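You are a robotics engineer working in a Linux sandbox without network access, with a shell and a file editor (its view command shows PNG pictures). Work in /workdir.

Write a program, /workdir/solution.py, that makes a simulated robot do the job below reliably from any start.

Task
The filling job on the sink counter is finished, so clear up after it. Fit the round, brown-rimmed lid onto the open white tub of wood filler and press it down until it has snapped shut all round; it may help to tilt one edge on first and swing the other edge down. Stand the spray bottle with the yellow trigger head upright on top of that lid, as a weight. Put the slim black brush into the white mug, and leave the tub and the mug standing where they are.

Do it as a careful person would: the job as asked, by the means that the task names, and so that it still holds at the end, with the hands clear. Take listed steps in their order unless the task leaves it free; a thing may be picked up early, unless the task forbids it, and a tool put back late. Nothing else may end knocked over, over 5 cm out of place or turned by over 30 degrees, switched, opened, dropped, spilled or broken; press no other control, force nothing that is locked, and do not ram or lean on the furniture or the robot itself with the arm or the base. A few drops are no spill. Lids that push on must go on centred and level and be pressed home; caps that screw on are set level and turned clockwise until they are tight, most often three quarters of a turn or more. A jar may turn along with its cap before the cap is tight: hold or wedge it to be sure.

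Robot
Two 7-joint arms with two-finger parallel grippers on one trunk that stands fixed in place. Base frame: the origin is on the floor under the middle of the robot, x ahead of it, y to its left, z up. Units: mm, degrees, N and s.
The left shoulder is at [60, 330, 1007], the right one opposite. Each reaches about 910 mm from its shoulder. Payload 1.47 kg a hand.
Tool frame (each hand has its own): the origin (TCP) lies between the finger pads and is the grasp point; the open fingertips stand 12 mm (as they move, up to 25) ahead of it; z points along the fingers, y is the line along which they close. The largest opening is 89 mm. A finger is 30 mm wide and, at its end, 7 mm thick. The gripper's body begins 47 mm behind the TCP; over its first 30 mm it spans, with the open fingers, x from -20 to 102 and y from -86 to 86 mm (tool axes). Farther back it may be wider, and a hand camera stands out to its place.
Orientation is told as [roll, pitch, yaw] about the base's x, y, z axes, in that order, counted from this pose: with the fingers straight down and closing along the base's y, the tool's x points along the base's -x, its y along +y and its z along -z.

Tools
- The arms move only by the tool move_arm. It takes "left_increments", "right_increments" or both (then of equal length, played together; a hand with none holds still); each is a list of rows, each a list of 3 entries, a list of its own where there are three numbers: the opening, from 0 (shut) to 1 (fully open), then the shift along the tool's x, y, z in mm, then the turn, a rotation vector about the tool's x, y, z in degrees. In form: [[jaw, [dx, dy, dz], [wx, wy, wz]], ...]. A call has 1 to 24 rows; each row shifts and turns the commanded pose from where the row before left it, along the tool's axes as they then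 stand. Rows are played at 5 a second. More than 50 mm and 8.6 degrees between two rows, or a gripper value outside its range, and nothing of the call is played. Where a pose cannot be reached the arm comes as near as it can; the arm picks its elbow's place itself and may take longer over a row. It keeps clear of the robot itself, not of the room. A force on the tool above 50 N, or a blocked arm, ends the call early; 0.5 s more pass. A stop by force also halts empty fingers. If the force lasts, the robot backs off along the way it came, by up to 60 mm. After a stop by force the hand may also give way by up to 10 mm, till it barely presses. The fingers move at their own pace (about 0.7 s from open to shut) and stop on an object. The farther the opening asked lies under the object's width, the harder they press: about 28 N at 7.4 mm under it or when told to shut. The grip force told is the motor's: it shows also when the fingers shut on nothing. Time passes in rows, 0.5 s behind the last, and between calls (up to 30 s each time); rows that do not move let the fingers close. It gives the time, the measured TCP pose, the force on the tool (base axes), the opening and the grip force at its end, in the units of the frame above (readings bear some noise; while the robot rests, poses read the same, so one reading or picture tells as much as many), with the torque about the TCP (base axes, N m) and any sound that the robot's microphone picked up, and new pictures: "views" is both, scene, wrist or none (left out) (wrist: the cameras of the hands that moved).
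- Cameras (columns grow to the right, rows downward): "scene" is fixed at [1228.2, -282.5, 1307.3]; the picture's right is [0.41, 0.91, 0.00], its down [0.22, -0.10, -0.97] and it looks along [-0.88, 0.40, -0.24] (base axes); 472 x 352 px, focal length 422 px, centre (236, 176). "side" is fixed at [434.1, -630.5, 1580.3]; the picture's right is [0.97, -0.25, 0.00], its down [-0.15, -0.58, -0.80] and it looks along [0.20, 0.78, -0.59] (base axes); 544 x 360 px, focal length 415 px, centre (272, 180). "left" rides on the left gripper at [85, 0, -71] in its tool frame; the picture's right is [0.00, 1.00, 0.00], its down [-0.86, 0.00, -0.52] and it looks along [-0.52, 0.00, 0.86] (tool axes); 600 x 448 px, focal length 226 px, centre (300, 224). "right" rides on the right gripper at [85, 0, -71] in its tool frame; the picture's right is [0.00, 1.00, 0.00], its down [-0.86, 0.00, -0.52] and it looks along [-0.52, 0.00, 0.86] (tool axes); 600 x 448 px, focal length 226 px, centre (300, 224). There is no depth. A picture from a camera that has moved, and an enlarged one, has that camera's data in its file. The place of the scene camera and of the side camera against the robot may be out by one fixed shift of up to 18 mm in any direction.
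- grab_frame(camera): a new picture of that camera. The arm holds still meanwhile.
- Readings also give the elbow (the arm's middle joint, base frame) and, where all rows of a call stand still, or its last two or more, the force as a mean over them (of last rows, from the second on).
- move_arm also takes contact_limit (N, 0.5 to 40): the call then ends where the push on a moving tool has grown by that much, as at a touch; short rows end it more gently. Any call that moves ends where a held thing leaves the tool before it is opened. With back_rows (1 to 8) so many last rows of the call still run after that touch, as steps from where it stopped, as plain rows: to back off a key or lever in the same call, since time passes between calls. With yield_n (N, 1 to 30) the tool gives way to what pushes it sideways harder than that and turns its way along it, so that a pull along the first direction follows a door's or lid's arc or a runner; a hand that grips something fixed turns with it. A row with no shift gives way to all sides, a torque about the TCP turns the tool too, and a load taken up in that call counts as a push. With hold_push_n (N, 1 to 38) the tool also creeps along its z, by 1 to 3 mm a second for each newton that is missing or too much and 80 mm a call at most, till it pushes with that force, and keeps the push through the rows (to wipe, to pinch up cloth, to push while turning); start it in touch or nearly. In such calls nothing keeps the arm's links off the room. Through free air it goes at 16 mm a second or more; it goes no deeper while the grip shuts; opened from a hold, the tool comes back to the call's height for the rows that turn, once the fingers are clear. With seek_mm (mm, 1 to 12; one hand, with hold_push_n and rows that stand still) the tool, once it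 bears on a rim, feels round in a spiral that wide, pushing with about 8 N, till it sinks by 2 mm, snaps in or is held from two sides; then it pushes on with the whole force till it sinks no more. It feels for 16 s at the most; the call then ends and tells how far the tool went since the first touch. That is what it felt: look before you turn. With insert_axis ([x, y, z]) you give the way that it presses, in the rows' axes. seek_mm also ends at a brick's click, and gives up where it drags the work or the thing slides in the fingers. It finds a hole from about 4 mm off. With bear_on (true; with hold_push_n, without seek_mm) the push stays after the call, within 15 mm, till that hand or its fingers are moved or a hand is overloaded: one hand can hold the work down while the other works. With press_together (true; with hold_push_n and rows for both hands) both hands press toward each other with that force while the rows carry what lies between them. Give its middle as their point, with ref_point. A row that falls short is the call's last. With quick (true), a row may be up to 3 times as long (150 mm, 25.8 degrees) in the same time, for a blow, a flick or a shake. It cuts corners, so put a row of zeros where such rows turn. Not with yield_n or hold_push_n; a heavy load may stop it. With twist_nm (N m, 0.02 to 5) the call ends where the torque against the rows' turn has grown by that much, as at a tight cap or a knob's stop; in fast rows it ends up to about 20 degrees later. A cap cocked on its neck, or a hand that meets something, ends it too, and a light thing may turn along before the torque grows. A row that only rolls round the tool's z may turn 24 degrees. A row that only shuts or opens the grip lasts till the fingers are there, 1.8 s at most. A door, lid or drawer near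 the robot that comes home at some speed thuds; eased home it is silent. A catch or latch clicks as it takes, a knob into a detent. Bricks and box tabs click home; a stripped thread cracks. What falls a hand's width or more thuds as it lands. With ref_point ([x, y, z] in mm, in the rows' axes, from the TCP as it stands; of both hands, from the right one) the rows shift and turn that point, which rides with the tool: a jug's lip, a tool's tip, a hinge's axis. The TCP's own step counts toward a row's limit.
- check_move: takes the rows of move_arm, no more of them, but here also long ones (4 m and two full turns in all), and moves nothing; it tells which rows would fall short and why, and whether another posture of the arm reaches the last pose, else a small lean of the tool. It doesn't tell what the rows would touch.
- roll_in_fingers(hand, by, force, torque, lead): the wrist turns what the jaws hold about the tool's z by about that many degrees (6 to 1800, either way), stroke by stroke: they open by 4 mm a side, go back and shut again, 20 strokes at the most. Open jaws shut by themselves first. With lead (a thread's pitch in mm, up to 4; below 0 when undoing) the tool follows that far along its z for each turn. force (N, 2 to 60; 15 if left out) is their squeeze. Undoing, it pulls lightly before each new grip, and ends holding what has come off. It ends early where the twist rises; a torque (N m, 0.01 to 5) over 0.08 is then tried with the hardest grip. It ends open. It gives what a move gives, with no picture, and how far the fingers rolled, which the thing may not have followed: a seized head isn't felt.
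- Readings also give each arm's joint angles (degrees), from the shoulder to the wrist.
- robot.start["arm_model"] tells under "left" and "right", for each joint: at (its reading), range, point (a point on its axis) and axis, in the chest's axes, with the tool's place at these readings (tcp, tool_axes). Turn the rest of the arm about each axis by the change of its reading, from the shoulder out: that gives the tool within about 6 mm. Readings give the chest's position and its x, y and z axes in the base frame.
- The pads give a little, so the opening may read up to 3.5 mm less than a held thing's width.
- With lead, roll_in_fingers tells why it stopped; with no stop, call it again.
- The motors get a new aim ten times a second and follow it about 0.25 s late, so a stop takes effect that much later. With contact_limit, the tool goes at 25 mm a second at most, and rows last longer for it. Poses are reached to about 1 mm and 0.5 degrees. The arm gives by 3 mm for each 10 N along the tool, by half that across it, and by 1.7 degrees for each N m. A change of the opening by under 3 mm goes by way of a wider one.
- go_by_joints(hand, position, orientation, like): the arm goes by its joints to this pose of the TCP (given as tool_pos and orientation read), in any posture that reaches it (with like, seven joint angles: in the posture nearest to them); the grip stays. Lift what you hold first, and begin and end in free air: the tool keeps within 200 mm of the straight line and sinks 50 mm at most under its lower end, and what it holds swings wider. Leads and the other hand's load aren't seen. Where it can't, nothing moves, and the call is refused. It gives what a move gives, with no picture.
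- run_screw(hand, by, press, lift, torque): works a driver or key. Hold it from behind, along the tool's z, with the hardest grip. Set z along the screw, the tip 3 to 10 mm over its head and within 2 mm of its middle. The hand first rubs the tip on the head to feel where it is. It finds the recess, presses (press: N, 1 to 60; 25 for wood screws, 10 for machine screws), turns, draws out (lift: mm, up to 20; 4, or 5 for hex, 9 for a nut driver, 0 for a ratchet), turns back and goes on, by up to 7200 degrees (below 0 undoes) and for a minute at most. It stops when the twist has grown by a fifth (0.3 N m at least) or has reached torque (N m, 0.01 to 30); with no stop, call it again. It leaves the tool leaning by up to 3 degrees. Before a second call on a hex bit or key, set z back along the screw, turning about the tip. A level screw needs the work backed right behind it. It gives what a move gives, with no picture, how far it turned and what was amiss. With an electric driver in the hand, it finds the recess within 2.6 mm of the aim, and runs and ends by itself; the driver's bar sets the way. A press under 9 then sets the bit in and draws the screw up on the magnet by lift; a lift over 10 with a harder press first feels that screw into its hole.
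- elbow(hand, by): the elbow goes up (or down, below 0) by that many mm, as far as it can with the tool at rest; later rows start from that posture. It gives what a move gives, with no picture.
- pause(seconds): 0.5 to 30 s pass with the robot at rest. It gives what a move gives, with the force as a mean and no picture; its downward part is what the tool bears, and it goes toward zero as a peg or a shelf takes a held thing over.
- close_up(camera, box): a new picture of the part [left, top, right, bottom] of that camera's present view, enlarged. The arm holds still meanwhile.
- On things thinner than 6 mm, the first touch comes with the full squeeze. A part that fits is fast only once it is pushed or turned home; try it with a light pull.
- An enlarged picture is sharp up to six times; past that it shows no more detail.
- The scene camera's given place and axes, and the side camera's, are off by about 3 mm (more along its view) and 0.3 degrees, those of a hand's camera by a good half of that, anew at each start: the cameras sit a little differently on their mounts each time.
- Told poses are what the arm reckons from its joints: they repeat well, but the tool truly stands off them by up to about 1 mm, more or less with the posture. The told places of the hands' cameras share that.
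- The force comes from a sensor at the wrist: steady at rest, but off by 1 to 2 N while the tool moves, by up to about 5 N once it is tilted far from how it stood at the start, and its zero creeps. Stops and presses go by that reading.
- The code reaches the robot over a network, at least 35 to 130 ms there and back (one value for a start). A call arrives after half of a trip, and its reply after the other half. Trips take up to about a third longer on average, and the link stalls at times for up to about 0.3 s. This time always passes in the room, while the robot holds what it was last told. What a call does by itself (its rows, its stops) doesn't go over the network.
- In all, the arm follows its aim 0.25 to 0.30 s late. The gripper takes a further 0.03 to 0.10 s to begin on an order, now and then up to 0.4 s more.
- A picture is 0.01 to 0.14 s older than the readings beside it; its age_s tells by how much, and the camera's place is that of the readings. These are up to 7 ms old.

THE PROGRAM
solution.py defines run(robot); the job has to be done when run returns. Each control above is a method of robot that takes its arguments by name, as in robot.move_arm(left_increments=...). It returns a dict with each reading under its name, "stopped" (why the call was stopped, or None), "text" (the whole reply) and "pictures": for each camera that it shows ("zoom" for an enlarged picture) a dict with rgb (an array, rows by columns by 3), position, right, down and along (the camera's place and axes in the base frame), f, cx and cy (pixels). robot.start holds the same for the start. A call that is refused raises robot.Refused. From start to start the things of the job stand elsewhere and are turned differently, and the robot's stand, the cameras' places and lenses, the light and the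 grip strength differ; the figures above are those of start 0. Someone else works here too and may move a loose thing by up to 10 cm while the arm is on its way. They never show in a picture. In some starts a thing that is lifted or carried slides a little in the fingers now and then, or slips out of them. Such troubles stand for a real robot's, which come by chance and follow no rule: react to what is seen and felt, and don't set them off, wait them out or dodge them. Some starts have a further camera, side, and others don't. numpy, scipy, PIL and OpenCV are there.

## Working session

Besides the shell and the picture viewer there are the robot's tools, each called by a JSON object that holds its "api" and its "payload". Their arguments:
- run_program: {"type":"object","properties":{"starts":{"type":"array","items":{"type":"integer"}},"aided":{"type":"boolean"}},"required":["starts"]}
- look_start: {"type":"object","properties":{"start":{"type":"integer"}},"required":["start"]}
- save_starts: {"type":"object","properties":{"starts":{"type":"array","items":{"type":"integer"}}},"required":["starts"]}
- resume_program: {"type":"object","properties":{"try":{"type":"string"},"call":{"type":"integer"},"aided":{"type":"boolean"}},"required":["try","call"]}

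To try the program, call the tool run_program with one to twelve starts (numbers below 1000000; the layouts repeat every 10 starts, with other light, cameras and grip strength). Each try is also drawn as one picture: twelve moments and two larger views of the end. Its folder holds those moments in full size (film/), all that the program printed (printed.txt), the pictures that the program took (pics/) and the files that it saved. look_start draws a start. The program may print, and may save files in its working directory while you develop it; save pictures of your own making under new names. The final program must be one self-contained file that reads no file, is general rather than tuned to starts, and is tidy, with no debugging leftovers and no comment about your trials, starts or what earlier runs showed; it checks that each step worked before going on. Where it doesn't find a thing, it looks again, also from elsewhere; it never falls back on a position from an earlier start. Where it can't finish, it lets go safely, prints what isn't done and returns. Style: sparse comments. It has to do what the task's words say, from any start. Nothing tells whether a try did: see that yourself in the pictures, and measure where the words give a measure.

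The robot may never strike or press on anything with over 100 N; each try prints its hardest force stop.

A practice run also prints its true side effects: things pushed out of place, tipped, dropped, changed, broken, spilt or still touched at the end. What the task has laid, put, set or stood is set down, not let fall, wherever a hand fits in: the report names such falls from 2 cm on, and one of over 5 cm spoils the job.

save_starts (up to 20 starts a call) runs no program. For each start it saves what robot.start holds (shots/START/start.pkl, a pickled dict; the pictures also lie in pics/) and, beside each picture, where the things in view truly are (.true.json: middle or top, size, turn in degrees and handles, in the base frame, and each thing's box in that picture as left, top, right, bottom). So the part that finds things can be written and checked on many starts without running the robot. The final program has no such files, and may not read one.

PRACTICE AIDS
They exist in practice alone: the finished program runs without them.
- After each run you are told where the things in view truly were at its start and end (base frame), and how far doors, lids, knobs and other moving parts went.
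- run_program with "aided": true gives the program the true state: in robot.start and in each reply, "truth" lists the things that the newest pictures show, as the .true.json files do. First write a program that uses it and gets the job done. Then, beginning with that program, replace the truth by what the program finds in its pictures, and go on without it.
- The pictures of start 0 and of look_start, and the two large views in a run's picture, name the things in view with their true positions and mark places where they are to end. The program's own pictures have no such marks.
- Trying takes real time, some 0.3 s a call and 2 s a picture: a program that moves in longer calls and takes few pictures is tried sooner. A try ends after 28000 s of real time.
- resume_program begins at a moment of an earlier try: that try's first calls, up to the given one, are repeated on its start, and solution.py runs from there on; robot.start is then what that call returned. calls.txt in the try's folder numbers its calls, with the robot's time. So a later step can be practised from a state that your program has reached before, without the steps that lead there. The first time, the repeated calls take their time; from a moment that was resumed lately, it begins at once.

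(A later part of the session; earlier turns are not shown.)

```bash
cd /workdir && cat src/d_motion.py src/e_ways.py
```

```text
# ---------------------------------------------------------------- motion

class Stop:
    """A pose on a way, with the opening, the load and the things it may touch on the way to it."""

    def __init__(self, pos, rot, opening, touch=(), load=None):
        self.pose, self.opening, self.touch, self.load = (pos, rot), opening, tuple(touch), load


class Load:
    """A held thing, as points in the tool frame."""

    def __init__(self, name, points, pose):
        self.name, self.points = name, (points - pose[0]) @ pose[1]


class Way:
    """One way to do a step: its stops, a cost, and whatever the step wants to keep with it."""

    def __init__(self, arm, stops, cost=0.0, **notes):
        self.arm, self.stops, self.cost, self.posture = arm, stops, cost, None
        self.__dict__.update(notes)


class Arm:
    def __init__(self, robot, room, hand):
        self.robot, self.room, self.hand = robot, room, hand
        self.chain = Chain(robot.start, hand)
        self.other = self.load = self.held_width = None
        self.random = np.random.default_rng(0)
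        self.read(robot.start)
        self.aim, self.asked = (self.pos, self.rot), min(self.opening, MAX_OPENING)

    def read(self, reply):
        self.reply = reply
        for sound in re.findall(r"\b(snap|pop)\b", reply["text"].partition("heard:")[2].partition("\n")[0]):
            self.room.sound = sound
        self.pos = np.array(reply[self.hand + "_tool_pos"], float)
        self.rot = Rotation.from_euler("xyz", reply[self.hand + "_orientation"], degrees=True).as_matrix() @ TOOL_DOWN
        self.force = np.array(reply[self.hand + "_ft_force"], float)
        self.moment = np.array(reply[self.hand + "_moment"], float) * 1000
        self.opening = reply[self.hand + "_opening"]
        self.posture = np.radians(reply[self.hand + "_joint angles"])
        return reply

    # Clearance

    def bulk(self):
        """Balls that cover this arm, its hand and its load as they stand."""
        centres = self.chain.balls(self.posture[None])[0][0]
        extra = np.array([[0, 0, -115], [0, 0, -65], [0, 0, 0], [92, 0, -78]])
        radii = [70, 60 + 0.35 * self.opening, 28 + 0.4 * self.opening, 32]
        if self.load:
            extra = np.vstack([extra, self.load.points[::3]])
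            radii += [20] * len(self.load.points[::3])
        return np.vstack([centres, self.pos + extra @ self.rot.T]), np.concatenate([Chain.RADII, radii])

    def solids(self):
        """Convex sets of points that cover the arm and its hand."""
        ball = unit(box_points((-1, -1, -1), (1, 1, 1), 1))
        balls = [centre + ball * radius for centre, radius in zip(self.chain.balls(self.posture[None])[0][0], Chain.RADII)]
        links = [np.vstack(balls[i:i + 2]) for i in (0, 1, 2, 3, 4, 5, 6, 8, 9)]
        return links + [self.pos + part @ self.rot.T for part in hand_solids(self.opening)]

    def other_distance(self, points):
        centres, radii = self.other.bulk()
        flat = points.reshape(-1, 3)
        squares = (flat ** 2).sum(1)[:, None] - 2 * flat @ centres.T + (centres ** 2).sum(1)
        return (np.sqrt(np.maximum(squares, 0)) - radii).min(1).reshape(points.shape[:-1]) - 10

    def hand_clearance(self, pos, rot, opening, touch=(), load=None):
        held = (load.name,) if load else ()
        body, fingers = hand_points(round(opening))
        parts = [(body, held), (fingers, touch + held)] + ([(load.points, touch + held)] if load else [])
        least = np.full(len(pos), np.inf)
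        for points, skip in parts:
            placed = pos[:, None] + points @ rot.transpose(0, 2, 1)
            least = np.minimum(least, self.room.distance(placed, skip).min(1))
            least = np.minimum(least, self.other_distance(placed[:, ::3]).min(1))
        return least

    def link_clearance(self, q, load=None):
        centres, tcp, tool = self.chain.balls(q)
        outer, radii = centres[:, 3:], Chain.RADII[3:]
        skip = (load.name,) if load else ()
        least = (np.minimum(self.room.distance(outer, skip), self.other_distance(outer)) - radii).min(1)
        hand = tcp[:, None] + np.array([[0, 0, -250], [0, 0, -100], [0, 0, -10], [92, 0, -78]]) @ tool.transpose(0, 2, 1)
        gaps = np.linalg.norm(hand[:, :, None] - centres[:, None, :4], axis=3) - Chain.RADII[:4]
        least = np.minimum(least, (gaps - np.array([60, 70, 50, 35])[:, None]).min((1, 2)))
        fold = np.linalg.norm(hand[:, 1:, None] - centres[:, None, 4:6], axis=3) - Chain.RADII[4:6]
        return np.minimum(least, (fold - np.array([62, 50, 35])[:, None]).min((1, 2)))

    def clearance(self, q):
        """Room around the whole arm as it is now equipped, in these postures."""
        tcp, tool = self.chain.forward(q)[:2]
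        return np.minimum(self.link_clearance(q, self.load) + 15,
                          self.hand_clearance(tcp, tool, max(self.asked, self.opening), (), self.load))

    # Planning

    def trace(self, stops):
        """The poses along the stops, and the hand's least clearance on them."""
        poses, least = [], np.inf
        for before, stop in zip([None] + stops, stops):
            part = between(before.pose, stop.pose, 30, 10) if before else [stop.pose]
            pos, rot = (np.array(column) for column in zip(*part))
            least = min(least, self.hand_clearance(pos, rot, stop.opening, stop.touch, stop.load).min())
            poses += part
        return poses, least

    def rate(self, ways, from_here):
        """Give each way its best first posture and a worth; -inf where the arm cannot follow it."""
        seeds = self.posture[None] if from_here else np.vstack([self.posture, self.chain.seeds(self.random, 11)])
        owner = np.repeat(np.arange(len(ways)), len(seeds))
        longest = max(len(way.poses) for way in ways)
        padded = [way.poses + way.poses[-1:] * (longest - len(way.poses)) for way in ways]
        pos = np.array([[pose[0] for pose in poses] for poses in padded])
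        rot = np.array([[pose[1] for pose in poses] for poses in padded])
        q, fine = self.chain.solve(np.tile(seeds, (len(ways), 1)), pos[owner, 0], rot[owner, 0], 30)
        first, room, slack = q, np.full(len(q), 40.0), np.full(len(q), 25.0)
        held = next((stop.load for stop in ways[0].stops if stop.load), None)
        for i in range(longest):
            q, first, owner, room, slack = (a[fine] for a in (q, first, owner, room, slack))
            if not len(q):
                break
            before = q
            q, fine = self.chain.solve(q, pos[owner, i], rot[owner, i], 5)
            room, slack = np.minimum(room, self.link_clearance(q, held)), np.minimum(slack, self.chain.slack(q))
            fine &= (room > 0) & (slack > 2) & (np.abs(q - before).max(1) < 0.6)
        for way in ways:
            way.worth = -np.inf
        for i in np.nonzero(fine[:len(q)])[0]:
            way = ways[owner[i]]
            worth = way.merit + 0.5 * room[i] + 0.8 * slack[i] - 1.5 * length(first[i] - self.posture)
            if worth > way.worth:
                way.worth, way.posture = worth, first[i]

    def route(self, goal):
        """Postures to pass on a free way to the goal, or None."""
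        start = self.posture
        near = np.minimum(self.clearance(np.array([start, goal])) - 3, 30)

        def free(path):
            q = np.vstack([np.linspace(a, b, math.ceil(np.abs(b - a).max() / 0.06) + 1) for a, b in zip(path, path[1:])])
            need = np.minimum(near[0] + 40 * np.abs(q - start).max(1), near[1] + 40 * np.abs(q - goal).max(1))
            need = np.minimum(need, 30)
            return all((self.clearance(q[part]) >= need[part]).all() for part in (slice(None, None, 6), slice(None)))

        def backed(q):
            tcp, tool = self.chain.forward(np.tile(q, (24, 1)))[:2]
            shift = self.random.uniform(0, 1, (24, 3)) * [160, 220, 150]
            home = unit(at(self.chain.shoulder - tcp[0], 0))
            tcp = tcp - tool[:, :, 2] * shift[:, :1] + UP * shift[:, 1:2] + home * shift[:, 2:]
            moved, fine = self.chain.solve(np.tile(q, (24, 1)), tcp, tool, 12)
            return [p for p in moved[fine] if free([q, p])] + [q]

        if free([start, goal]):
            return [goal]
        outs, ins = backed(start), backed(goal)
        for spread in (0.0, 0.3, 0.6, 1.0):
            paths = []
            for _ in range(60):
                a, b = outs[self.random.integers(len(outs))], ins[self.random.integers(len(ins))]
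                via = np.clip((a + b) / 2 + self.random.normal(0, spread, 7), self.chain.low + 0.1, self.chain.high - 0.1)
                paths.append([start, a, via, b, goal] if spread else [start, a, b, goal])
            for path in sorted(paths, key=lambda path: np.linalg.norm(np.diff(path, axis=0), axis=1).sum()):
                if free(path):
                    return path[1:]
        return None

    # Acting

    def travel(self, path, pose):
        """Go through the postures, in hops short enough to keep to the planned way, and end at the pose."""
        hops = []
        for a, b in zip([self.posture] + path, path):
            hops += list(np.linspace(a, b, math.ceil(np.abs(b - a).max() / 0.9) + 1)[1:])
        for hop in hops:
            pos, rot = (part[0] for part in self.chain.forward(hop[None])[:2])
            try:
                reply = self.read(self.robot.go_by_joints(hand=self.hand, position=pos.tolist(),
                                                          orientation=orientation(rot), like=np.degrees(hop).tolist()))
            except self.robot.Refused:
                tcp, tool = self.chain.forward(np.linspace(self.posture, hop, 8)[1:])[:2]
                self.move(*zip(tcp, tool))
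                continue
            self.aim = (pos, rot)
            self.check_hold()
            if reply["stopped"] or length(self.pos - pos) > 5:
                self.aim = (self.pos, self.rot)
                raise Failed(f"the {self.hand} arm was stopped on its way")
        if length(self.aim[0] - pose[0]) > 0.7 or angle_between(self.aim[1], pose[1]) > 0.3:
            self.move(pose)

    def play(self, poses, step, degrees, **options):
        """Send the hand along the poses; tells whether it went all the way."""
        way = []
        for pose in poses:
            way += between(way[-1] if way else self.aim, pose, step, degrees)
        for i in range(0, len(way), 24):
            part = [self.aim] + way[i:i + 24]
            rows = [[self.asked / MAX_OPENING, (a[1].T @ (b[0] - a[0])).tolist(),
                     Rotation.from_matrix(a[1].T @ b[1]).as_rotvec(degrees=True).tolist()] for a, b in zip(part, part[1:])]
            reply = self.read(self.robot.move_arm(**{self.hand + "_increments": rows}, **options))
            self.check_hold()
            if reply["stopped"] or "out of reach" in reply["text"] or length(self.pos - part[-1][0]) > 40:
                self.aim = (self.pos, self.rot)
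                return False
            self.aim = part[-1]
        return True

    def move(self, *poses, step=30, degrees=7):
        if not self.play(poses, step, degrees):
            raise Failed(f"the {self.hand} hand did not get there ({self.reply['stopped'] or 'out of reach'})")

    def shift(self, by, step=30):
        self.move((self.aim[0] + by, self.aim[1]), step=step)

    def feel(self, by, limit=2.0, step=1.5):
        """Shift until something is met; tells whether it was."""
        start, rot = self.aim
        if self.play([(start + by, rot)], step, 5, contact_limit=limit):
            return False
        if not self.reply["stopped"]:
            raise Failed(f"the {self.hand} hand is at the end of its reach")
        self.aim = (start + unit(by) * (unit(by) @ (self.pos - start)), rot)
        return True

    def grip(self, opening):
        self.asked = float(opening)
        self.play([self.aim], 1, 1)
        return self.opening

    def take(self, load, least, most, put_back):
        """Shut the fingers on a thing of about this width; put_back() is to undo that after a mishap."""
        before, tare = self.asked, self.weigh()
        if not least < self.grip(0) < most:
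            self.grip(before)
            self.shift(-self.aim[1][:, 2] * 45, step=10)
            raise Failed(f"the fingers did not close on the {load.name}")
        load.put_back, load.tare = put_back, tare
        self.load, self.held_width = load, self.opening

    def check_hold(self):
        if self.load and self.opening < self.held_width * 0.4:
            name, self.load, self.aim = self.load.name, None, (self.pos, self.rot)
            self.play([(self.pos + UP * 25 - self.rot[:, 2] * 25, self.rot)], 12, 5)
            raise Failed(f"the {name} slipped out of the fingers")

    def release(self, opening):
        self.load = None
        self.grip(opening)

    def weigh(self):
        """The steady force and moment on the tool, in its own axes."""
        self.read(self.robot.pause(seconds=0.6))
        self.check_hold()
        return np.array([self.force, self.moment]) @ self.rot


def best_ways(ways, need=6.0, from_here=False, enough=6):
    """The ways that are free and within reach, best first; the poorer ones are left out once there are enough."""
    for way in ways:
        way.poses, clearance = way.arm.trace(way.stops)
        way.merit = min(clearance, 25) * 1.5 - way.cost if clearance >= need else -np.inf
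    ways = sorted((way for way in ways if way.merit > -np.inf), key=lambda way: -way.merit)
    good = []
    for i in range(0, len(ways), 60):
        for arm in {way.arm.hand: way.arm for way in ways[i:i + 60]}.values():
            arm.rate([way for way in ways[i:i + 60] if way.arm is arm], from_here)
        good += [way for way in ways[i:i + 60] if way.worth > -np.inf]
        if len(good) >= enough and max(way.worth for way in good) > ways[i:i + 60][-1].merit + 28:
            break
    return sorted(good, key=lambda way: -way.worth)


def begin(ways, what, need=6.0, least=-np.inf):
    """Take the best way that can be got to, and go to its first stop."""
    for way in [way for way in best_ways(ways, need)[:8] if way.worth > least]:
        arm, first = way.arm, way.stops[0]
        asked, arm.asked = arm.asked, arm.asked if arm.load else max(arm.asked, first.opening)
        path = arm.route(way.posture)
        arm.asked = asked
        if path:
            if not arm.load and abs(arm.asked - first.opening) > 1:
                arm.grip(first.opening)
            arm.travel(path, first.pose)
            return way
    raise Failed(f"no free way to {what}")


# ---------------------------------------------------------------- ways to do the steps

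LID_INSET = 18.0  # how far the lid's middle stays on the counter while its rim overhangs
PINCH = np.array([0.0, 0.0, LID_R + 25 - 20])  # the lid's middle in the hand that pinches its rim
CARRY, HOVER = 120.0, 55.0  # the lid's height over the tub on the way there, and while the two are lined up
HOOKED = 12.0  # the lid's tilt on the tub when the fingers let go
STEEPEST = 42.0  # the most that the lid may droop in the fingers and still be hooked on
NECK_H, NECK_WIDTH, NECK_AHEAD = 184.0, 49.0, 10.0
BOTTLE_GAP = 85.0  # the carried bottle's height over the lid; it may slide this far before its head catches
CENTRED = 16.0  # the bottle's foot is wholly on the lid within this of its middle
BRUSH_GAP = 26.0
END_GRIPS = ((1, 136, 0), (1, 118, 4), (-1, BRUSH_L - BRUSH_HEAD - 4, 15))  # the head goes in first where it can
ANY_GRIPS = END_GRIPS + ((1, 90, 0), (1, 60, 0), (-1, 15, 4), (-1, 45, 0), (-1, 75, 0))


def facing(arm, point):
    """The level direction from the arm's shoulder to the point."""
    return unit(at(point - arm.chain.shoulder, 0))


def tip_offset(rot, opening=0.0):
    """From a spot on a level surface to the TCP, when the fingertips stand on it."""
    reach = tip_reach(opening)
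    corners = np.array([[x, y * (opening / 2 + 7), reach] for x in (-15, 15) for y in (-1, 1)]) @ rot.T
    return -corners[corners[:, 2] < corners[:, 2].min() + 2].mean(0) * [1, 1, 0] - UP * corners[:, 2].min()


def camera_pose(eye, target, roll=0.0):
    """The tool pose that puts its camera at eye, with the target in the free part of the picture."""
    along = unit(target - eye)
    right = turn(along, roll) @ unit(np.cross(UP, along))
    along = turn(right, -12) @ along
    rot = np.array([right, np.cross(along, right), along]).T @ CAMERA_AXES
    rot = Rotation.from_matrix(rot).as_matrix()
    return eye - rot @ CAMERA_PLACE, rot


def fingertip_ways(arms, spots, touch, lift=45.0):
    """Ways to come down on the first spot with shut fingers and pass over the others."""
    ways = []
    for arm, lean, yaw in itertools.product(arms, (0, 15, 30), range(-90, 91, 30)):
        out = facing(arm, spots[0])
        rot = turn(np.cross(UP, out), -lean) @ turn(UP, azimuth(out) + yaw) @ TOOL_DOWN
        offset = tip_offset(rot)
        stops = [Stop(spots[0] + offset + UP * lift, rot, 0)] + [Stop(spot + offset, rot, 0, touch) for spot in spots]
        stops.append(Stop(spots[-1] + offset + UP * lift, rot, 0, touch))
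        ways.append(Way(arm, stops, 0.3 * lean + 0.03 * abs(yaw), offset=offset))
    return ways


def hooked_pose(tub, rot, middle, droop, tilt, over, high):
    """The hand's pose with the lid tilted and its far edge at the tub's far rim.

    middle is where the lid's middle would be in the tool frame without its droop about the pinched rim.
    """
    ahead, across = rot[:, 2], np.cross(UP, rot[:, 2])
    rim = tub + ahead * (TUB_R + over) + UP * (TUB_H + high) - turn(across, tilt) @ ahead * (TUB_R + LID_R)
    tipped = turn(across, max(tilt - droop, 0))
    return rim - tipped @ (rot @ middle - ahead * LID_R), tipped @ rot


def lid_ways(arms, room, lid):
    """Ways to pinch the overhanging rim of a lid at this place, roll it over if it is upturned, and hook it on the tub."""
    counter, tub, ways = room.counter, room.things["tub"], []
    rolls = ((90, 180), (-90, 180)) if room.upturned else ((0,),)
    for arm, side, slant, swing, roll in itertools.product(arms, (-1, 1), range(-28, 29, 7), (0, -25, 25), rolls):
        ahead = turn(UP, slant) @ counter.inward
        rot = tool_axes(ahead, np.cross(UP, ahead) * side)
        pos = lid + UP * (LID_H / 2 + 0.5) - rot @ PINCH
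        load = Load("lid", np.vstack([ring(lid, LID_R), ring(lid + UP * LID_H, LID_R)]), (pos, rot))
        end = turn(UP, swing) @ turn(ahead, roll[-1]) @ rot
        above = hooked_pose(tub, end, PINCH, 0, 0, 0, CARRY)
        high = at(pos + counter.inward * 50, above[0][2])
        stops = [Stop(pos - ahead * 50, rot, 30, ["lid"]), Stop(pos, rot, 30, ["lid"]),
                 Stop(pos + UP * 25, rot, 10, ["counter"], load),
                 *[Stop(high, turn(ahead, angle) @ rot, 10, (), load) for angle in dict.fromkeys((0, *roll))],
                 Stop(*above, 10, (), load), Stop(*hooked_pose(tub, end, PINCH, 0, 20, 12, 0), 10, ["tub"], load),
                 Stop(*hooked_pose(tub, end, PINCH, 0, HOOKED, -55, 12), 17, ["tub", "lid"])]
        ways.append(Way(arm, stops, 0.15 * abs(slant) + 0.1 * abs(swing), back=(pos, turn(ahead, roll[-1]) @ rot)))
    return ways


def nudge_ways(arms, lid, out):
    """Ways to push the lid's rim in from the side out, with the flank of the shut fingers."""
    ways = []
    for arm, lean, roll, side in itertools.product(arms, (0, 15, 30, 45), range(-30, 31, 15), (1, -1)):
        rot = turn(out, roll) @ turn(np.cross(UP, out), -lean) @ tool_axes(-UP, out * side)
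        pos = lid + UP * 4 + out * (LID_R + lean / 15) + rot @ [15 * side, 0, -15]
        stops = [Stop(pos + out * 12 + UP * 45, rot, 0), Stop(pos + out * 12, rot, 0, ["lid", "tub"]),
                 Stop(pos - out * 7, rot, 0, ["lid", "tub"])]
        ways.append(Way(arm, stops, 0.5 * lean + 0.1 * abs(roll)))
    return ways


def bottle_ways(arms, room, goal):
    """Ways to take the bottle by its neck, best with its head across the fingers, and stand it on the goal."""
    foot, ways = room.things["bottle"], []
    points = np.vstack([ring(foot + UP * h, BOTTLE_R, 8) for h in (0, 75, 150, 260)])
    aside = max(np.vstack([ring(np.zeros(3), 12), ring(np.zeros(3), 30)]), key=lambda by: min(
        room.distance(points + by + UP * 15, ("bottle", "counter")).min(), 20) - 0.05 * length(foot + by - goal) - 0.2 * length(by))
    for arm, slant, dip, swing in itertools.product(arms, range(-60, 61, 15), (0, 15), range(-60, 61, 20)):
        level = turn(UP, slant) @ facing(arm, foot)
        ahead = turn(np.cross(UP, level), dip) @ level
        rot = tool_axes(ahead, UP)
        pos = foot + UP * NECK_H - ahead * NECK_AHEAD
        load = Load("bottle", points, (pos, rot))
        spin = turn(UP, azimuth(facing(arm, goal)) + swing - azimuth(level))
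        end, high = goal + spin @ (pos - foot), max(goal[2] - foot[2], 0) + BOTTLE_GAP
        stops = [Stop(pos - level * 85, rot, 76), Stop(pos, rot, 76, ["bottle"]),
                 Stop(pos + UP * 15 + aside, rot, 48, ["counter", "wall", "lid", "tub", "mug", "brush"], load),
                 Stop(pos + UP * high + aside, rot, 48, (), load),
                 Stop(end + UP * BOTTLE_GAP, spin @ rot, 48, (), load), Stop(end, spin @ rot, 48, ["lid", "tub"], load),
                 Stop(end - spin @ level * 85, spin @ rot, 76, ["bottle"])]
        ways.append(Way(arm, stops, 0.1 * dip + 0.06 * angle_between(spin, np.eye(3)) + 25 * (level @ room.trigger) ** 4))
    return ways


def brush_grip(room, end, grip, lean, roll, side):
    """The pose that pinches the brush no farther than grip mm from the end that goes in first."""
    axis = room.brush_axis * end
    rot = turn(axis, roll) @ turn(np.cross(UP, axis), -lean) @ tool_axes(-UP, axis * side)
    spot = at(room.things["brush"] + axis * (BRUSH_L / 2 - grip + 10 * math.tan(math.radians(lean))), room.counter.top + 1)
    corner = np.array([-15 * side, 0, tip_reach(BRUSH_GAP)])
    return spot + UP * (BRUSH_GAP / 2 + 7) * abs(rot[2, 1]) - rot @ corner, rot


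def brush_load(room, end, pose):
    """The brush in the hand; its first point is the end that goes in first."""
    return Load("brush", room.things["brush"] + np.linspace(0.5, -0.5, 7)[:, None] * room.brush_axis * end * BRUSH_L, pose)


def brush_pick_ways(arms, room, grips):
    """Ways to pinch the brush and lift it; a grip is the end that goes first, how far from it, and a cost."""
    ways = []
    for arm, (end, grip, cost), lean, roll, side in itertools.product(arms, grips, range(0, 61, 15), (-6, 0, 6), (1, -1)):
        pos, rot = brush_grip(room, end, grip, lean, roll, side)
        load = brush_load(room, end, (pos, rot))
        back = unit(UP - rot[:, 2])
        stops = [Stop(pos + back * 55, rot, BRUSH_GAP), Stop(pos, rot, BRUSH_GAP, ["brush", "counter"]),
                 Stop(pos + back * 25, rot, 10, ["counter", "mug", "tub", "wall"], load)]
        cost += 0.15 * abs(lean - 15) + 2 * abs(roll)
        ways.append(Way(arm, stops, cost, grip=(end, grip, lean, roll, side), load=load))
    return ways


def brush_shift_ways(room, pick):
    """Ways to go on from a pick and lay the brush down in the open."""
    (pos, rot), lifted, ways = pick.stops[1].pose, pick.stops[2].pose[0], []
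    for far, bearing in itertools.product((50, 90, 130), range(0, 360, 30)):
        by = heading(bearing) * far
        points = pos + by + pick.load.points @ rot.T
        free = min(room.distance(points, ("brush", "counter")).min(), 2 * room.counter.margin(points).min(), 90)
        onward = room.thing_distance("tub", np.linspace(points.mean(0), room.things["mug"], 9)).min()
        stops = [Stop(lifted + by, rot, 10, ["mug", "tub"], pick.load), Stop(pos + by, rot, 10, ["counter"], pick.load)]
        if free > 30:
            ways.append(Way(pick.arm, pick.stops + stops, 0.05 * far - 0.5 * (free + min(onward, 60)), grip=pick.grip, by=by))
    return ways


def brush_drop_ways(arm, mug, load):
    """Ways to lower the held brush aslant until its end is on the mug's floor."""
    tip, axis, ways = load.points[0], unit(load.points[0] - load.points[-1]), []
    for bearing, roll in itertools.product(range(0, 360, 30), range(0, 360, 45)):
        level = heading(bearing)
        slanted = turn(np.cross(UP, level), 66) @ level
        rot = tool_axes(slanted, turn(slanted, roll) @ -level) @ tool_axes(axis, UP).T
        if rot[2, 2] > 0.1 or rot[:, 2] @ facing(arm, mug) < -0.3:
            continue
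        pos = mug + level * 14 + UP * 7 - rot @ tip
        stops = [Stop(pos + UP * (MUG_H + 25) - level * 20, rot, 10, (), load), Stop(pos, rot, 10, ["mug", "counter"], load),
                 Stop(pos - rot[:, 2] * 45 + UP * 15, rot, 22, ["mug", "brush"])]
        ways.append(Way(arm, stops, 0.04 * min(roll, 360 - roll)))
    return ways


def brush_carry_ways(arm, mug, load, lead):
    """Ways to go on from the stops in lead straight to the mug, with the brush over the counter, and into it."""
    (pos, rot), tip, ways = lead[-1].pose, load.points[0], []
    away = at(pos + rot @ tip - mug, 0)
    beside = mug + away * min(1, 85 / length(away)) + UP * (MUG_H + 22)
    rise = Stop(pos + UP * max(0, mug[2] + (70 if length(away) > 90 else MUG_H + 10) - (pos + rot @ tip)[2]), rot, 10, ["mug"], load)
    for way in brush_drop_ways(arm, mug, load):
        turns = [rot] + [pose[1] for pose in between((pos, rot), (pos, way.stops[0].pose[1]), 1, 10)]
        for via in (turns[len(turns) // 2], turns[-1]):
            ways.append(Way(arm, lead + [rise, Stop(beside - via @ tip, via, 10, (), load)] + way.stops, way.cost + 0.8 * len(turns)))
    return ways


def watch_ways(arm, target, distances=(150, 220, 290), heights=(380, 450)):
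    """Places near the arm's shoulder from which its camera sees the target."""
    out, ways = facing(arm, target), []
    aside = np.cross(UP, out) * (1 if arm.hand == "left" else -1)
    for reach, wide, high in itertools.product(distances, (-140, -70, 0, 70), heights):
        eye = at(arm.chain.shoulder + out * reach + aside * wide, target[2] + high)
        ways.append(Way(arm, [Stop(*camera_pose(eye, target), arm.asked)], -0.08 * wide + 0.02 * reach))
    return ways


def glance_ways(arm, bearing):
    """Ways to turn the hand about where it is, so that its camera looks down along the bearing."""
    eye, ways = arm.pos + arm.rot @ CAMERA_PLACE, []
    for short, roll, rise in itertools.product((0, 0.25, 0.5), (0, -20, 20), (0, 50)):
        place = at(eye, max(eye[2], arm.chain.shoulder[2] + 320 + rise))
        pose = camera_pose(place, place + heading(bearing * (1 - short)) - UP * 0.85, roll)
        ways.append(Way(arm, [Stop(arm.pos, arm.rot, arm.asked), Stop(*pose, arm.asked)], 60 * short + 0.3 * abs(roll)))
    return ways
```

```bash
cd /workdir && cat devlog.py sol_dev.py dset.py devres2.py sl.py mont.py calls.py summ.py ed.py
```

```text
"""Development wrapper: logs what the real eyes find against the truth (aided) and dumps the looks."""
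import sys,os,pickle,time
sys.path.insert(0,'/workdir')
import lib
from devworld import *
LOG=open('log.txt','w')
def log(*a): print(*a,file=LOG,flush=True)
class Spy:
    def __init__(s,robot): s._r=robot; s.start=robot.start; s.Refused=robot.Refused; s.T={}; s.fresh={}; s.clock=0; s.n=0; s.pics=[]; s.take(robot.start)
    def take(s,rep):
        t={t['name']:t for t in rep.get('truth') or []}; s.T.update(t); s.fresh.update(t); s.clock=rep.get('clock',s.clock)
    def __getattr__(s,k):
        f=getattr(s._r,k)
        def g(**kw):
            rep=f(**kw); s.take(rep); s.n+=1
            if k in('close_up','grab_frame'): s.pics.append((kw['camera'],dict(list(rep['pictures'].values())[0])))
            heard=rep['text'].partition('heard:')[2].split('\n')[0]
            if heard: log('    heard',s.n,heard)
            if rep.get('stopped') and 'contact_limit' not in kw: log('    STOP',s.n,rep['stopped'])
            return rep
        return g
def foot(t,name):
    r=Room(); set_truth(r,{NAMES[name]:t}); p=r.things[name]
    if name=='lid': p[2]=t['centre'][2]-4.7
    return p
class LogEyes(Eyes):
    k=0
    def look(self,points,skip):
        self.robot.pics=[]; views=Eyes.look(self,points,skip); self.k+=1
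        pics={c:{**p,'rgb':cv2.imencode('.jpg',p['rgb'],[1,93])[1]} for c,p in self.robot.pics}
        state={h:dict(pos=a.pos,rot=a.rot,opening=a.opening,posture=a.posture,load=a.load and (a.load.name,a.load.points)) for h,a in self.arms.items()}
        pickle.dump(dict(label=(skip+('handle',))[0],pics=pics,truth=dict(self.robot.fresh),arms=state,things=dict(self.room.things),axis=self.room.brush_axis,offsets=dict(self.offsets),counter=(self.room.counter.corner,self.room.counter.degrees)),open('look_%03d.pkl'%self.k,'wb'))
        return views
    def spot(self,name,views,middle,reach):
        t0=time.process_time(); s=Eyes.spot(self,name,views,middle,reach); t=self.robot.fresh.get(NAMES[name]); self.robot.fresh={}
        err=''
        if s and t:
            e=s.foot-foot(t,name); err='err %s%s'%(e,' BAD' if length(e)>7 and s.merit>LIKELY else '')+(' yaw %.0f'%((s.degrees-t['yaw']+180)%360-180) if name=='brush' else '')+(' tilt %d'%t['tilt'] if t['tilt']>1 else '')
        log('  %.0fs #%d L%d'%(self.robot.clock,self.robot.n,self.k),name,reach,s and '%s moved %.0f merit %.2f'%(s.foot,length((s.foot-middle)[:2]),s.merit),s and ' '.join('%s%d/%d'%(v.camera[:2],q[1]*100,q[0]*100) for v,q in zip(views,s.shares)),err,'%.1fs'%(time.process_time()-t0))
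        return s
    def survey(self):
        self.log={}; ok=Eyes.survey(self)
        for k,s in self.log.items():
            t=self.robot.T.get(NAMES[k]); log('survey',k,s and (s.foot,round(s.merit,2),t and s.foot-foot(t,k)))
        log('offsets',self.offsets); return ok
    def place_counter(self):
        Eyes.place_counter(self); log('counter',self.room.counter.corner,round(self.room.counter.degrees,1))
    def held_lid(self,arm):
        self.robot.fresh={}
        try: r=Eyes.held_lid(self,arm)
        except Failed as e: r=e
        x,sh,vs,parts,_=self.log; T=self.robot.fresh; err='tilt %s'%T.get('lid',{}).get('tilt')
        if len(x)>4 and 'lid' in T and NAMES['tub'] in T:
            (o,(p,R)),_=parts(x); tub=foot(T[NAMES['tub']],'tub'); err='rel err %s true rel %s tilt %d'%((p+R[:,2]*LID_H/2-at(x[4:],self.room.counter.top))-(T['lid']['centre']-tub),T['lid']['centre']-tub,T['lid']['tilt'])
        log('  %.0fs #%d L%d'%(self.robot.clock,self.robot.n,self.k),'held_lid',r,x,' '.join(v.camera[:2]+','.join('%d/%d'%tuple(u[::-1]*100) for u in q) for v,q in zip(vs,sh)),err)
        if isinstance(r,Failed): raise r
        return r
    def held_brush(self,arm):
        self.robot.fresh={}; r=Eyes.held_brush(self,arm); t=self.robot.fresh.get(NAMES['brush'])
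        log('  %.0fs #%d L%d'%(self.robot.clock,self.robot.n,self.k),'held_brush %.2f %d'%self.log,t and (t['centre']-arm.pos)@arm.rot-arm.load.points[3]); return r
    def find_handle(self):
        Eyes.find_handle(self); log('  handle',self.room.handle is not None and round(azimuth(self.room.handle)),self.robot.T.get(NAMES['mug'],{}).get('yaw'))
    def brush_in_mug(self):
        r=Eyes.brush_in_mug(self); log('  %.0fs #%d L%d'%(self.robot.clock,self.robot.n,self.k),'brush_in_mug',r,'%.2f'%self.log); return r
def dev_run(robot):
    spy=Spy(robot); lib.Eyes=LogEyes
    def both(*a):
        log('>> %.0fs #%d'%(spy.clock,spy.n),*a)
        if not (a and isinstance(a[0],str) and a[0] in ('rim','pressed','swing','down','brush','in mug') or str(a[0]).startswith('Done')): print('%.0fs #%d'%(spy.clock,spy.n),*a)
    lib.print=both
    pickle.dump({k:v for k,v in robot.start.items() if k!='pictures'},open('start.pkl','wb'))
    lib.run(spy); print('end %.0fs'%spy.clock,spy.n,'calls')
import sys
sys.path.insert(0,'/workdir')
from devlog import dev_run
def run(robot):
    dev_run(robot)
import pickle,glob,cv2,numpy as np,functools
from devworld import *
RUNS=sorted(glob.glob('/workdir/runs/022_start[1235]')+glob.glob('/workdir/runs/023_start*')+glob.glob('/workdir/runs/015_start*'))
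def load(f,decode=True):
    d=pickle.load(open(f,'rb'))
    if decode:
        for p in d['pics'].values(): p['rgb']=cv2.imdecode(p['rgb'],1)
    d['file']=f; return d
def looks(label,runs=None):
    for r in runs or RUNS:
        for f in sorted(glob.glob(r+'/look_*.pkl')):
            d=load(f,False)
            if d['label']==label: yield f
def true_foot(d,name):
    t=d['truth'].get(NAMES[name])
    if not t: return None
    r=Room(); set_truth(r,{NAMES[name]:t}); p=r.things[name]
    if name=='lid': p[2]=t['centre'][2]-4.7
    return p
import tools_truth as tt, os
@functools.lru_cache(None)
def start_of(run): return pickle.load(open(run+'/start.pkl','rb'))
def world(d):
    S=start_of(os.path.dirname(d['file'])); room=Room(); arms=[Arm(Fake(S),room,h) for h in HANDS]
    for a in arms:
        st=d['arms'][a.hand]; a.pos,a.rot,a.opening,a.posture=st['pos'],st['rot'],st['opening'],st['posture']
        if st['load']: a.load=Load(st['load'][0],np.zeros((1,3)),(a.pos,a.rot)); a.load.points=st['load'][1]
    arms[0].other,arms[1].other=arms[1],arms[0]
    room.things.update(d['things']); room.brush_axis=d['axis']
    for k in list(room.things):
        p=true_foot(d,k)
        if p is not None: room.things[k]=p
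    return room,arms
def views_of(d,name,cams=None):
    room,arms=world(d); out=[]
    skip={'lid':('lid','tub'),'tub':('lid','tub')}.get(name,(name,))
    for c,p in d['pics'].items():
        if cams and c not in cams: continue
        v=View(p,c,2.0 if c in HANDS else 10.0); v.hide(arms[0].solids()+arms[1].solids()+room.solids(skip)); out.append(v)
    return out
def true_pose(d,name):
    p=true_foot(d,name)
    if p is None: return None
    t=d['truth'][NAMES[name]]; yaw=t['yaw']+(180 if name=='bottle' else 0)
    if t['tilt']>1 or any(a['load'] and a['load'][0]==name for a in d['arms'].values()): return None
    out={'lid':lid_outline,'tub':tub_outline,'mug':mug_outline,'bottle':bottle_outline,'brush':brush_outline}[name]
    if name=='lid' and p[2]>1000: out=shut_outline
    if name=='lid': p[2]=945 if p[2]<1000 else t['foot_top_z'][0]+.3
    if name=='brush' and t['foot_top_z'][0]>950: return None
    return out,p,yaw
def draw(v,outline,pose,size=(450,336),text=''):
    im=v.rgb.copy(); pr=Probes(v,outline,pose); off,clear,seen=pr.measure(1.5); px=pr.place(pr.points,.8)
    im[v.nearest<pr.range]=(im[v.nearest<pr.range]*.6+[0,0,100]).astype(np.uint8)
    for p,n,o,c,s,no in zip(px,pr.normals,off,clear,seen,pr.noise):
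        if abs(p).max()>3000: continue
        col=(0,255,0) if c>.5 and abs(o)<1.7*no else (255,0,0) if s else (120,120,255)
        cv2.line(im,tuple(np.int32((p-.5)*16)),tuple(np.int32((p-.5+n*5)*16)),col,1,cv2.LINE_AA,4)
    im=cv2.resize(im,size,interpolation=cv2.INTER_AREA); cv2.putText(im,text,(3,14),0,.45,(255,255,0)); return im
def sheet(ims,n=4,f='/workdir/pics/m.png'):
    ims=list(ims); ims+=[ims[0]*0]*(-len(ims)%n)
    cv2.imwrite(f,np.vstack([np.hstack(ims[i:i+n]) for i in range(0,len(ims),n)])[...,::-1])
from devlog import *
from devlog import log
import json
def resumed_job(robot,run,look):
    """A Job at a moment of a logged run."""
    S=pickle.load(open('/workdir/runs/%s/start.pkl'%run,'rb')); d=pickle.load(open('/workdir/runs/%s/look_%03d.pkl'%(run,look),'rb'))
    now=robot.pause(seconds=.5); pics={}
    for c in ('scene','side','right','left'):
        try: pics[c]=robot.grab_frame(camera=c)['pictures'][c]
        except robot.Refused: pass
    robot.start.update({**S,**now,'pictures':pics})
    spy=Spy(robot); lib.Eyes=LogEyes
    def both(*a): log('>> %.0fs #%d'%(spy.clock,spy.n),*a); print('%.0fs #%d'%(spy.clock,spy.n),*a)
    lib.print=both
    job=lib.Job(spy); job.room.counter=Counter(*d['counter']); job.things.update(d['things']); job.room.brush_axis=d['axis']; job.eyes.offsets=dict(d['offsets']); job.top_felt=True
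    pickle.dump(S,open('start.pkl','wb'))
    return job,spy,d
def show(job,names=('lid','tub')):
    r=job.eyes.robot; r.fresh={}; r.grab_frame(camera='scene')
    print([(n,r.T[NAMES[n]]['centre'],r.T[NAMES[n]]['tilt']) for n in names],[(a.pos,a.opening,a.force) for a in job.arms if a.load])
import sys
from dset import *
run=glob.glob('/workdir/runs/'+sys.argv[1])[0]; ims=[]
for n in sys.argv[2:]:
    d=load(run+'/look_%03d.pkl'%int(n))
    print(n,{k:(t['centre'],t['tilt']) for k,t in d['truth'].items() if k in NAMES.values()},{h:(a['pos'],a['opening']) for h,a in d['arms'].items()})
    for c in ('scene','side','right','left'):
        im=cv2.resize(d['pics'][c]['rgb'],(400,300),interpolation=cv2.INTER_AREA) if c in d['pics'] else np.zeros((300,400,3),np.uint8)
        cv2.putText(im,n+' '+c,(3,14),0,.5,(255,255,0)); ims.append(im)
sheet(ims,4)
import sys
from PIL import Image, ImageDraw
import os
def mont(files,out,cols=4,w=None):
    ims=[Image.open(f).convert('RGB') for f in files]
    W=w or max(i.width for i in ims)
    ims=[i.resize((W,int(i.height*W/i.width)),Image.LANCZOS) if w else i for i in ims]
    H=max(i.height for i in ims)
    cols=min(cols,len(ims))
    M=Image.new('RGB',(W*cols,H*((len(ims)+cols-1)//cols)))
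    for k,i in enumerate(ims):
        ImageDraw.Draw(i).text((3,3),'/'.join(files[k].split('/')[-3::2]),fill=(255,255,0))
        M.paste(i,((k%cols)*W,(k//cols)*H))
    M.save(out)
if __name__=='__main__':
    cols=int(sys.argv[1]); w=int(sys.argv[2]) or None
    mont(sys.argv[3:],'/workdir/pics/m.png',cols,w)
import sys,re,glob,os
r=glob.glob('/workdir/runs/'+sys.argv[1])[0]; a,b=int(sys.argv[2]),int(sys.argv[3]); out=[]; last=None
for l in open(r+'/calls.txt'):
    p=l.split()
    if not p[0].isdigit() or not a<=int(p[0])<=b: continue
    if p[3]=='close_up' and last=='close_up': continue
    last=p[3]; out.append('%s:%.0f%s'%(p[0],float(p[1]),p[3][0]))
print(' '.join(out))
import sys,glob,re
for r in sorted(glob.glob('/workdir/runs/'+sys.argv[1]+'*')):
    L=open(r+'/log.txt').read().splitlines(); print('==',r.split('/')[-1])
    for l in L:
        m=re.search(r'merit (\d\.\d\d)',l); mv=re.search(r'moved (\d+)',l); t=re.search(r'held_lid.*tilt (\d+)',l); hb=re.search(r'held_brush (\S+) (-?\d+)',l)
        sw=re.search(r'swing \[\s*(\S+)\s+(\S+)',l); dn=re.search(r'down \[\s*\S+\s+\S+\s+(-?[\d.]+)',l)
        if 'BAD' in l or 'STOP' in l or (m and float(m[1])<0.7) or 'None None' in l or (t and int(t[1])>14) or ('held_lid' in l and 'held_lid True' not in l) or (hb and (abs(int(hb[2]))>3 or float(hb[1])<0.5)) or 'brush_in_mug False' in l or ('heard' in l and 'snap' not in l) or (sw and abs(float(sw[1]))+abs(float(sw[2]))>12) or (dn and float(dn[1])>8) or (l.startswith('>>') and not re.search(r'#\d+ (rim|pressed|swing|down|brush \(|in mug|Done)',l)):
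            print(re.sub(r' +',' ',l)[:170])
def edit(p,*pairs):
    s=open(p).read()
    for a,b in pairs:
        assert s.count(a)==1,(p,a,s.count(a))
        s=s.replace(a,b)
    open(p,'w').write(s)
def span(p,a,b,new):
    s=open(p).read(); i=s.index(a); j=s.index(b,i) if b else len(s)
    open(p,'w').write(s[:i]+new+s[j:])
```

```bash
cd /workdir && grep -h "brush_in_mug" runs/0[34]*/log.txt | wc -l; for r in 045_start101 045_start105; do echo == $r; tail -n 22 runs/$r/log.txt | cut -c1-190; done; OMP_NUM_THREADS=1 python sl.py 045_start101 52; cp pics/m.png pics/a.png; OMP_NUM_THREADS=1 python sl.py 045_start105 42
```

```text
19
== 045_start101
  351s #343 L48 bottle 16 None None  0.0s
  351s #347 L49 bottle 130 [ 682.3 -167.6 1036.9] moved 9 merit 0.86 sc69/100 ri0/0 le0/0 si76/100 err [-2.7  4.4 -1.1] 2.3s
  351s #351 L50 bottle 16 None None  0.1s
  351s #355 L51 mug 16 [710.1  11.5 944.9] moved 0 merit 1.94 sc38/49 ri81/100 le88/100 si89/100 err [-2.2  1.9 -0.1] 0.1s
  351s #359 L52 brush_in_mug True 1.01
  351s #363 L53 lid 16 [ 682.4 -171.9 1027.4] moved 0 merit 1.10 sc36/40 ri49/63 le59/75 si30/38 err [-2.6  2.1 -0.9] 0.2s
  351s #366 L54 bottle 16 None None  0.0s
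  351s #370 L55 bottle 130 [ 682.4 -167.6 1036.9] moved 9 merit 0.81 sc68/100 ri0/0 le0/0 si72/100 err [-2.6  4.4 -1.1] 2.6s
  351s #374 L56 bottle 16 None None  0.1s
  351s #377 L57 bottle 16 None None  0.0s
  351s #381 L58 bottle 380 [ 682.7 -165.7 1036.9] moved 150 merit 0.84 sc72/100 ri0/0 le0/0 si72/100 err [-2.3  6.3 -1.1] 5.0s
  351s #385 L59 bottle 16 None None  0.1s
  373s #390 L60 bottle 16 None None  0.1s
  373s #394 L61 bottle 380 [ 683.2 -164.8 1036.9] moved 150 merit 0.86 sc73/100 ri0/0 le0/0 si72/100 err [-1.8  7.2 -1.1] BAD 6.2s
  373s #397 L62 bottle 16 None None  0.0s
  384s #403 L63 bottle 16 None None  0.0s
  384s #407 L64 bottle 380 [ 681.1 -168.4 1036.9] moved 150 merit 1.00 sc61/100 ri0/0 le27/29 si80/100 err [-3.9  3.6 -1.1] 6.7s
  384s #411 L65 bottle 16 None None  0.0s
  396s #417 L66 bottle 16 [ 682.6 -171.1 1036.9] moved 6 merit 1.20 sc64/100 ri43/55 le38/48 si64/100 err [-2.4  0.9 -1.1] 0.1s
>> 398s #418 Done: shutting the tub.
>> 398s #418 Done: standing the bottle on the lid.
>> 398s #418 Done: putting the brush into the mug.
== 045_start105
  271s #253 L30 lid 16 [ 659.9 -138.2 1027.1] moved 1 merit 0.81 sc47/74 ri58/100 le0/6 si53/84 err [-1.1 -1.2 -1.2] 0.2s
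>> 271s #253 down [-0.5 -0.8  1.1]
  284s #264 L31 lid 16 [ 660.8 -137.7 1027.1] moved 0 merit 1.37 sc43/46 ri57/75 le64/70 si45/54 err [-0.2 -0.7 -1.2] 0.2s
  284s #268 L32 bottle 16 [ 661.6 -138.2 1036.6] moved 1 merit 1.33 sc67/100 ri48/67 le64/100 si63/100 err [-0.4  0.8 -1.4] 0.2s
  284s #272 L33 mug 16 [768.2 -38.  944.6] moved 0 merit 1.79 sc69/88 ri40/42 le91/100 si68/72 err [ 0.5 -0.  -0.4] 0.1s
  284s #276 L34 brush 16 [549.4  42.9 949.3] moved 1 merit 1.84 sc56/73 ri75/100 le81/100 si82/100 err [-2.7 -0.7 -0.7] yaw 0 0.4s
  297s #286 L35 brush 16 [550.3  43.5 949.3] moved 1 merit 1.65 sc55/73 ri75/100 le53/92 si90/100 err [-1.8 -0.  -0.7] yaw 0 0.4s
  300s #291 L36 brush 16 [549.   44.4 949.3] moved 2 merit 1.60 sc48/63 ri71/87 le62/92 si77/90 err [-3.1  0.9 -0.7] yaw 0 0.5s
  304s #298 L37 brush 16 [549.   44.5 949.3] moved 2 merit 1.12 sc20/31 ri58/80 le55/82 si58/73 err [-3.   1.  -0.7] yaw 0 0.5s
>> 304s #298 brush (1, 136, 0, 0, -1) left [0.1 0.3 0.6]
    STOP 302 stopped in row 8 (left hand): the held thing left the tool; the commanded pose is now the measured one
>> 314s #303 the brush slipped out of the fingers
  320s #311 L38 tub 16 [ 661.4 -137.3  944.6] moved 1 merit 0.94 sc41/44 ri31/43 le41/44 si32/43 err [ 0.4 -0.3 -0.4] 0.1s
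  320s #315 L39 mug 16 [768.4 -38.  944.6] moved 0 merit 1.76 sc71/88 ri40/42 le88/100 si66/72 err [ 0.7  0.  -0.4] 0.1s
  320s #319 L40 bottle 16 [ 663.8 -137.6 1036.6] moved 2 merit 0.96 sc51/100 ri44/67 le0/0 si80/100 err [ 1.8  1.4 -1.4] 0.2s
  320s #323 L41 mug 16 [768.6 -38.  944.6] moved 0 merit 1.79 sc71/88 ri40/42 le91/100 si66/72 err [ 0.8  0.  -0.4] 0.1s
  320s #327 L42 brush_in_mug True 0.95
  320s #331 L43 lid 16 [ 661.1 -137.5 1027.1] moved 0 merit 1.32 sc33/36 ri55/72 le68/74 si44/51 err [ 0.1 -0.5 -1.2] 0.1s
  320s #335 L44 bottle 16 [ 661.9 -138.3 1036.6] moved 2 merit 1.12 sc65/100 ri44/67 le0/0 si82/100 err [-0.1  0.7 -1.4] 0.2s
>> 320s #335 Done: shutting the tub.
>> 320s #335 Done: standing the bottle on the lid.
>> 320s #335 Done: putting the brush into the mug.
52 {'wood filler tub': ([685.0, -174.0, 990.0], 0), 'spray bottle of green cleaner': ([685.0, -172.0, 1157.0], 0), 'lid': ([685.0, -174.0, 1033.0], 0), 'black detail brush': ([621.0, -19.0, 952.0], 90), 'enamel mug': ([723.0, -1.0, 985.0], 0)} {'right': (array([ 322. , -303.4, 1415.5]), 0.0), 'left': (array([ 309.8,  240.8, 1357.9]), 17.1)}
42 {'wood filler tub': ([661.0, -137.0, 990.0], 0), 'spray bottle of green cleaner': ([662.0, -139.0, 1157.0], 0), 'lid': ([661.0, -137.0, 1033.0], 0), 'black detail brush': ([565.0, 44.0, 949.0], 1), 'enamel mug': ([768.0, -23.0, 985.0], 0)} {'right': (array([ 315.3, -258.2, 1354.3]), 0.0), 'left': (array([ 304.9,  227.2, 1425.4]), 0.0)}
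```

View /workdir/pics/a.png

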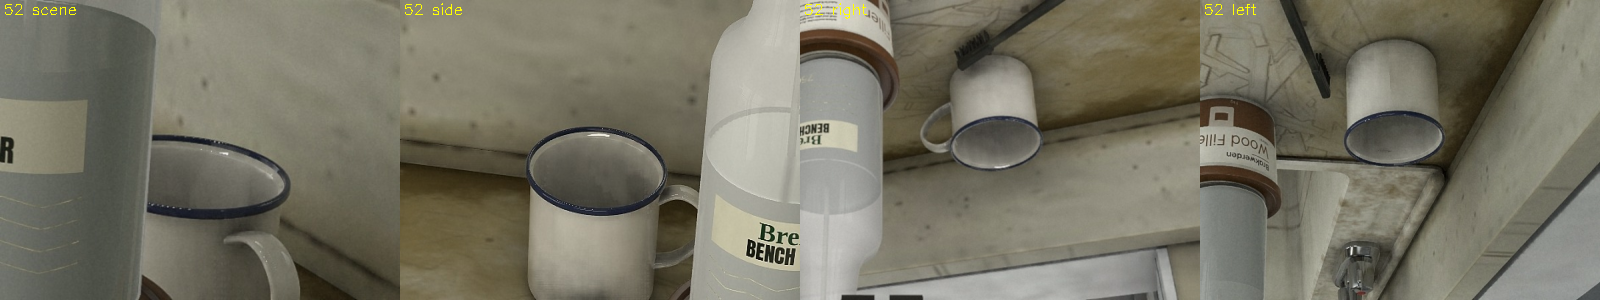

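View /workdir/pics/m.png

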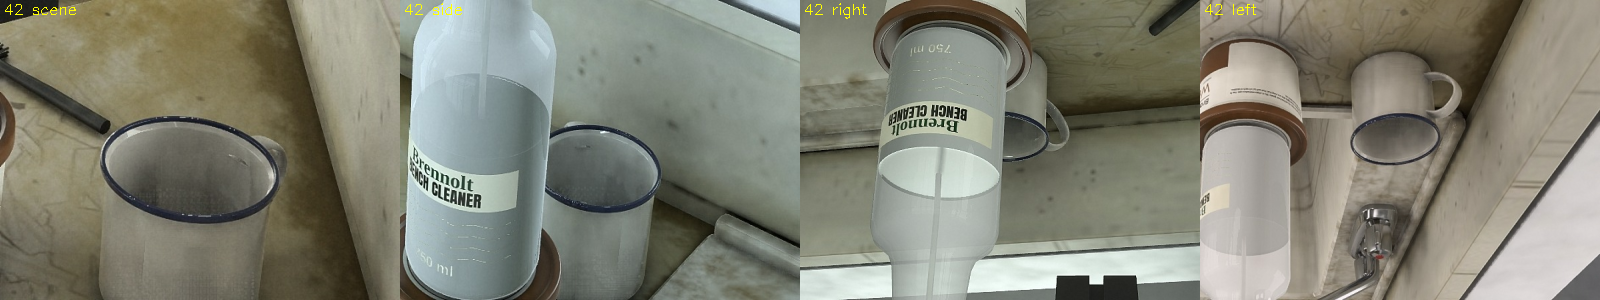

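```bash
cd /workdir && grep -H "brush_in_mug" runs/*/log.txt | sed 's/runs.//; s/.log.txt://' | awk '{print $1,$4,$6,$7}' | tr '\n' ';' ; ls runs | tr '\n' ' '; du -sh runs
```

```text
025_start20 L48 True 1.99;026_start21 L60 True 1.26;026_start22 L39 True 2.07;026_start24 L43 True 1.50;026_start27 L224 True 2.03;026_start33 L39 True 2.16;026_start35 L39 True 1.61;035_start10 L47 True 1.50;035_start2 L37 False 0.57;035_start21 L43 True 2.26;035_start27 L46 True 1.58;035_start36 L44 True 2.27;035_start4 L40 True 1.08;036_start2 L59 False 0.66;036_start2 L72 True 2.23;036_start41 L45 True 1.77;036_start43 L37 True 2.44;036_start44 L43 True 1.65;036_start45 L41 True 1.70;036_start48 L39 True 1.67;045_start101 L52 True 1.01;045_start105 L42 True 0.95;045_start56 L110 True 1.52;045_start57 L42 True 1.68;045_start58 L51 True 1.78;045_start59 L96 True 1.59;002_start3 003_start3 004_start7 005_start7 006_start7 007_start12 007_start7 008_start7 009_start7 010_start7 011_start7 012_start7 013_start7 014_start7 015_start0 015_start7 016_start0 017_start0 018_start0 019_start0 020_start0 021_start0 022_start1 022_start2 022_start3 022_start4 022_start5 023_start10 023_start17 023_start4 023_start6 023_start8 023_start9 024_start4 025_start20 025_start21 025_start24 025_start27 026_start21 026_start22 026_start24 026_start27 026_start33 026_start35 027_start21 028_start21 029_start21 030_start21 031_start21 032_start27 033_start27 034_start27 035_start10 035_start2 035_start21 035_start27 035_start36 035_start4 036_start2 036_start41 036_start43 036_start44 036_start45 036_start48 037_start2 038_start2 039_start2 040_start100 040_start101 040_start102 040_start103 040_start104 040_start105 041_start101 042_start44 043_start44 044_start45 045_start101 045_start105 045_start56 045_start57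 045_start58 045_start59 4.3G	runs
```

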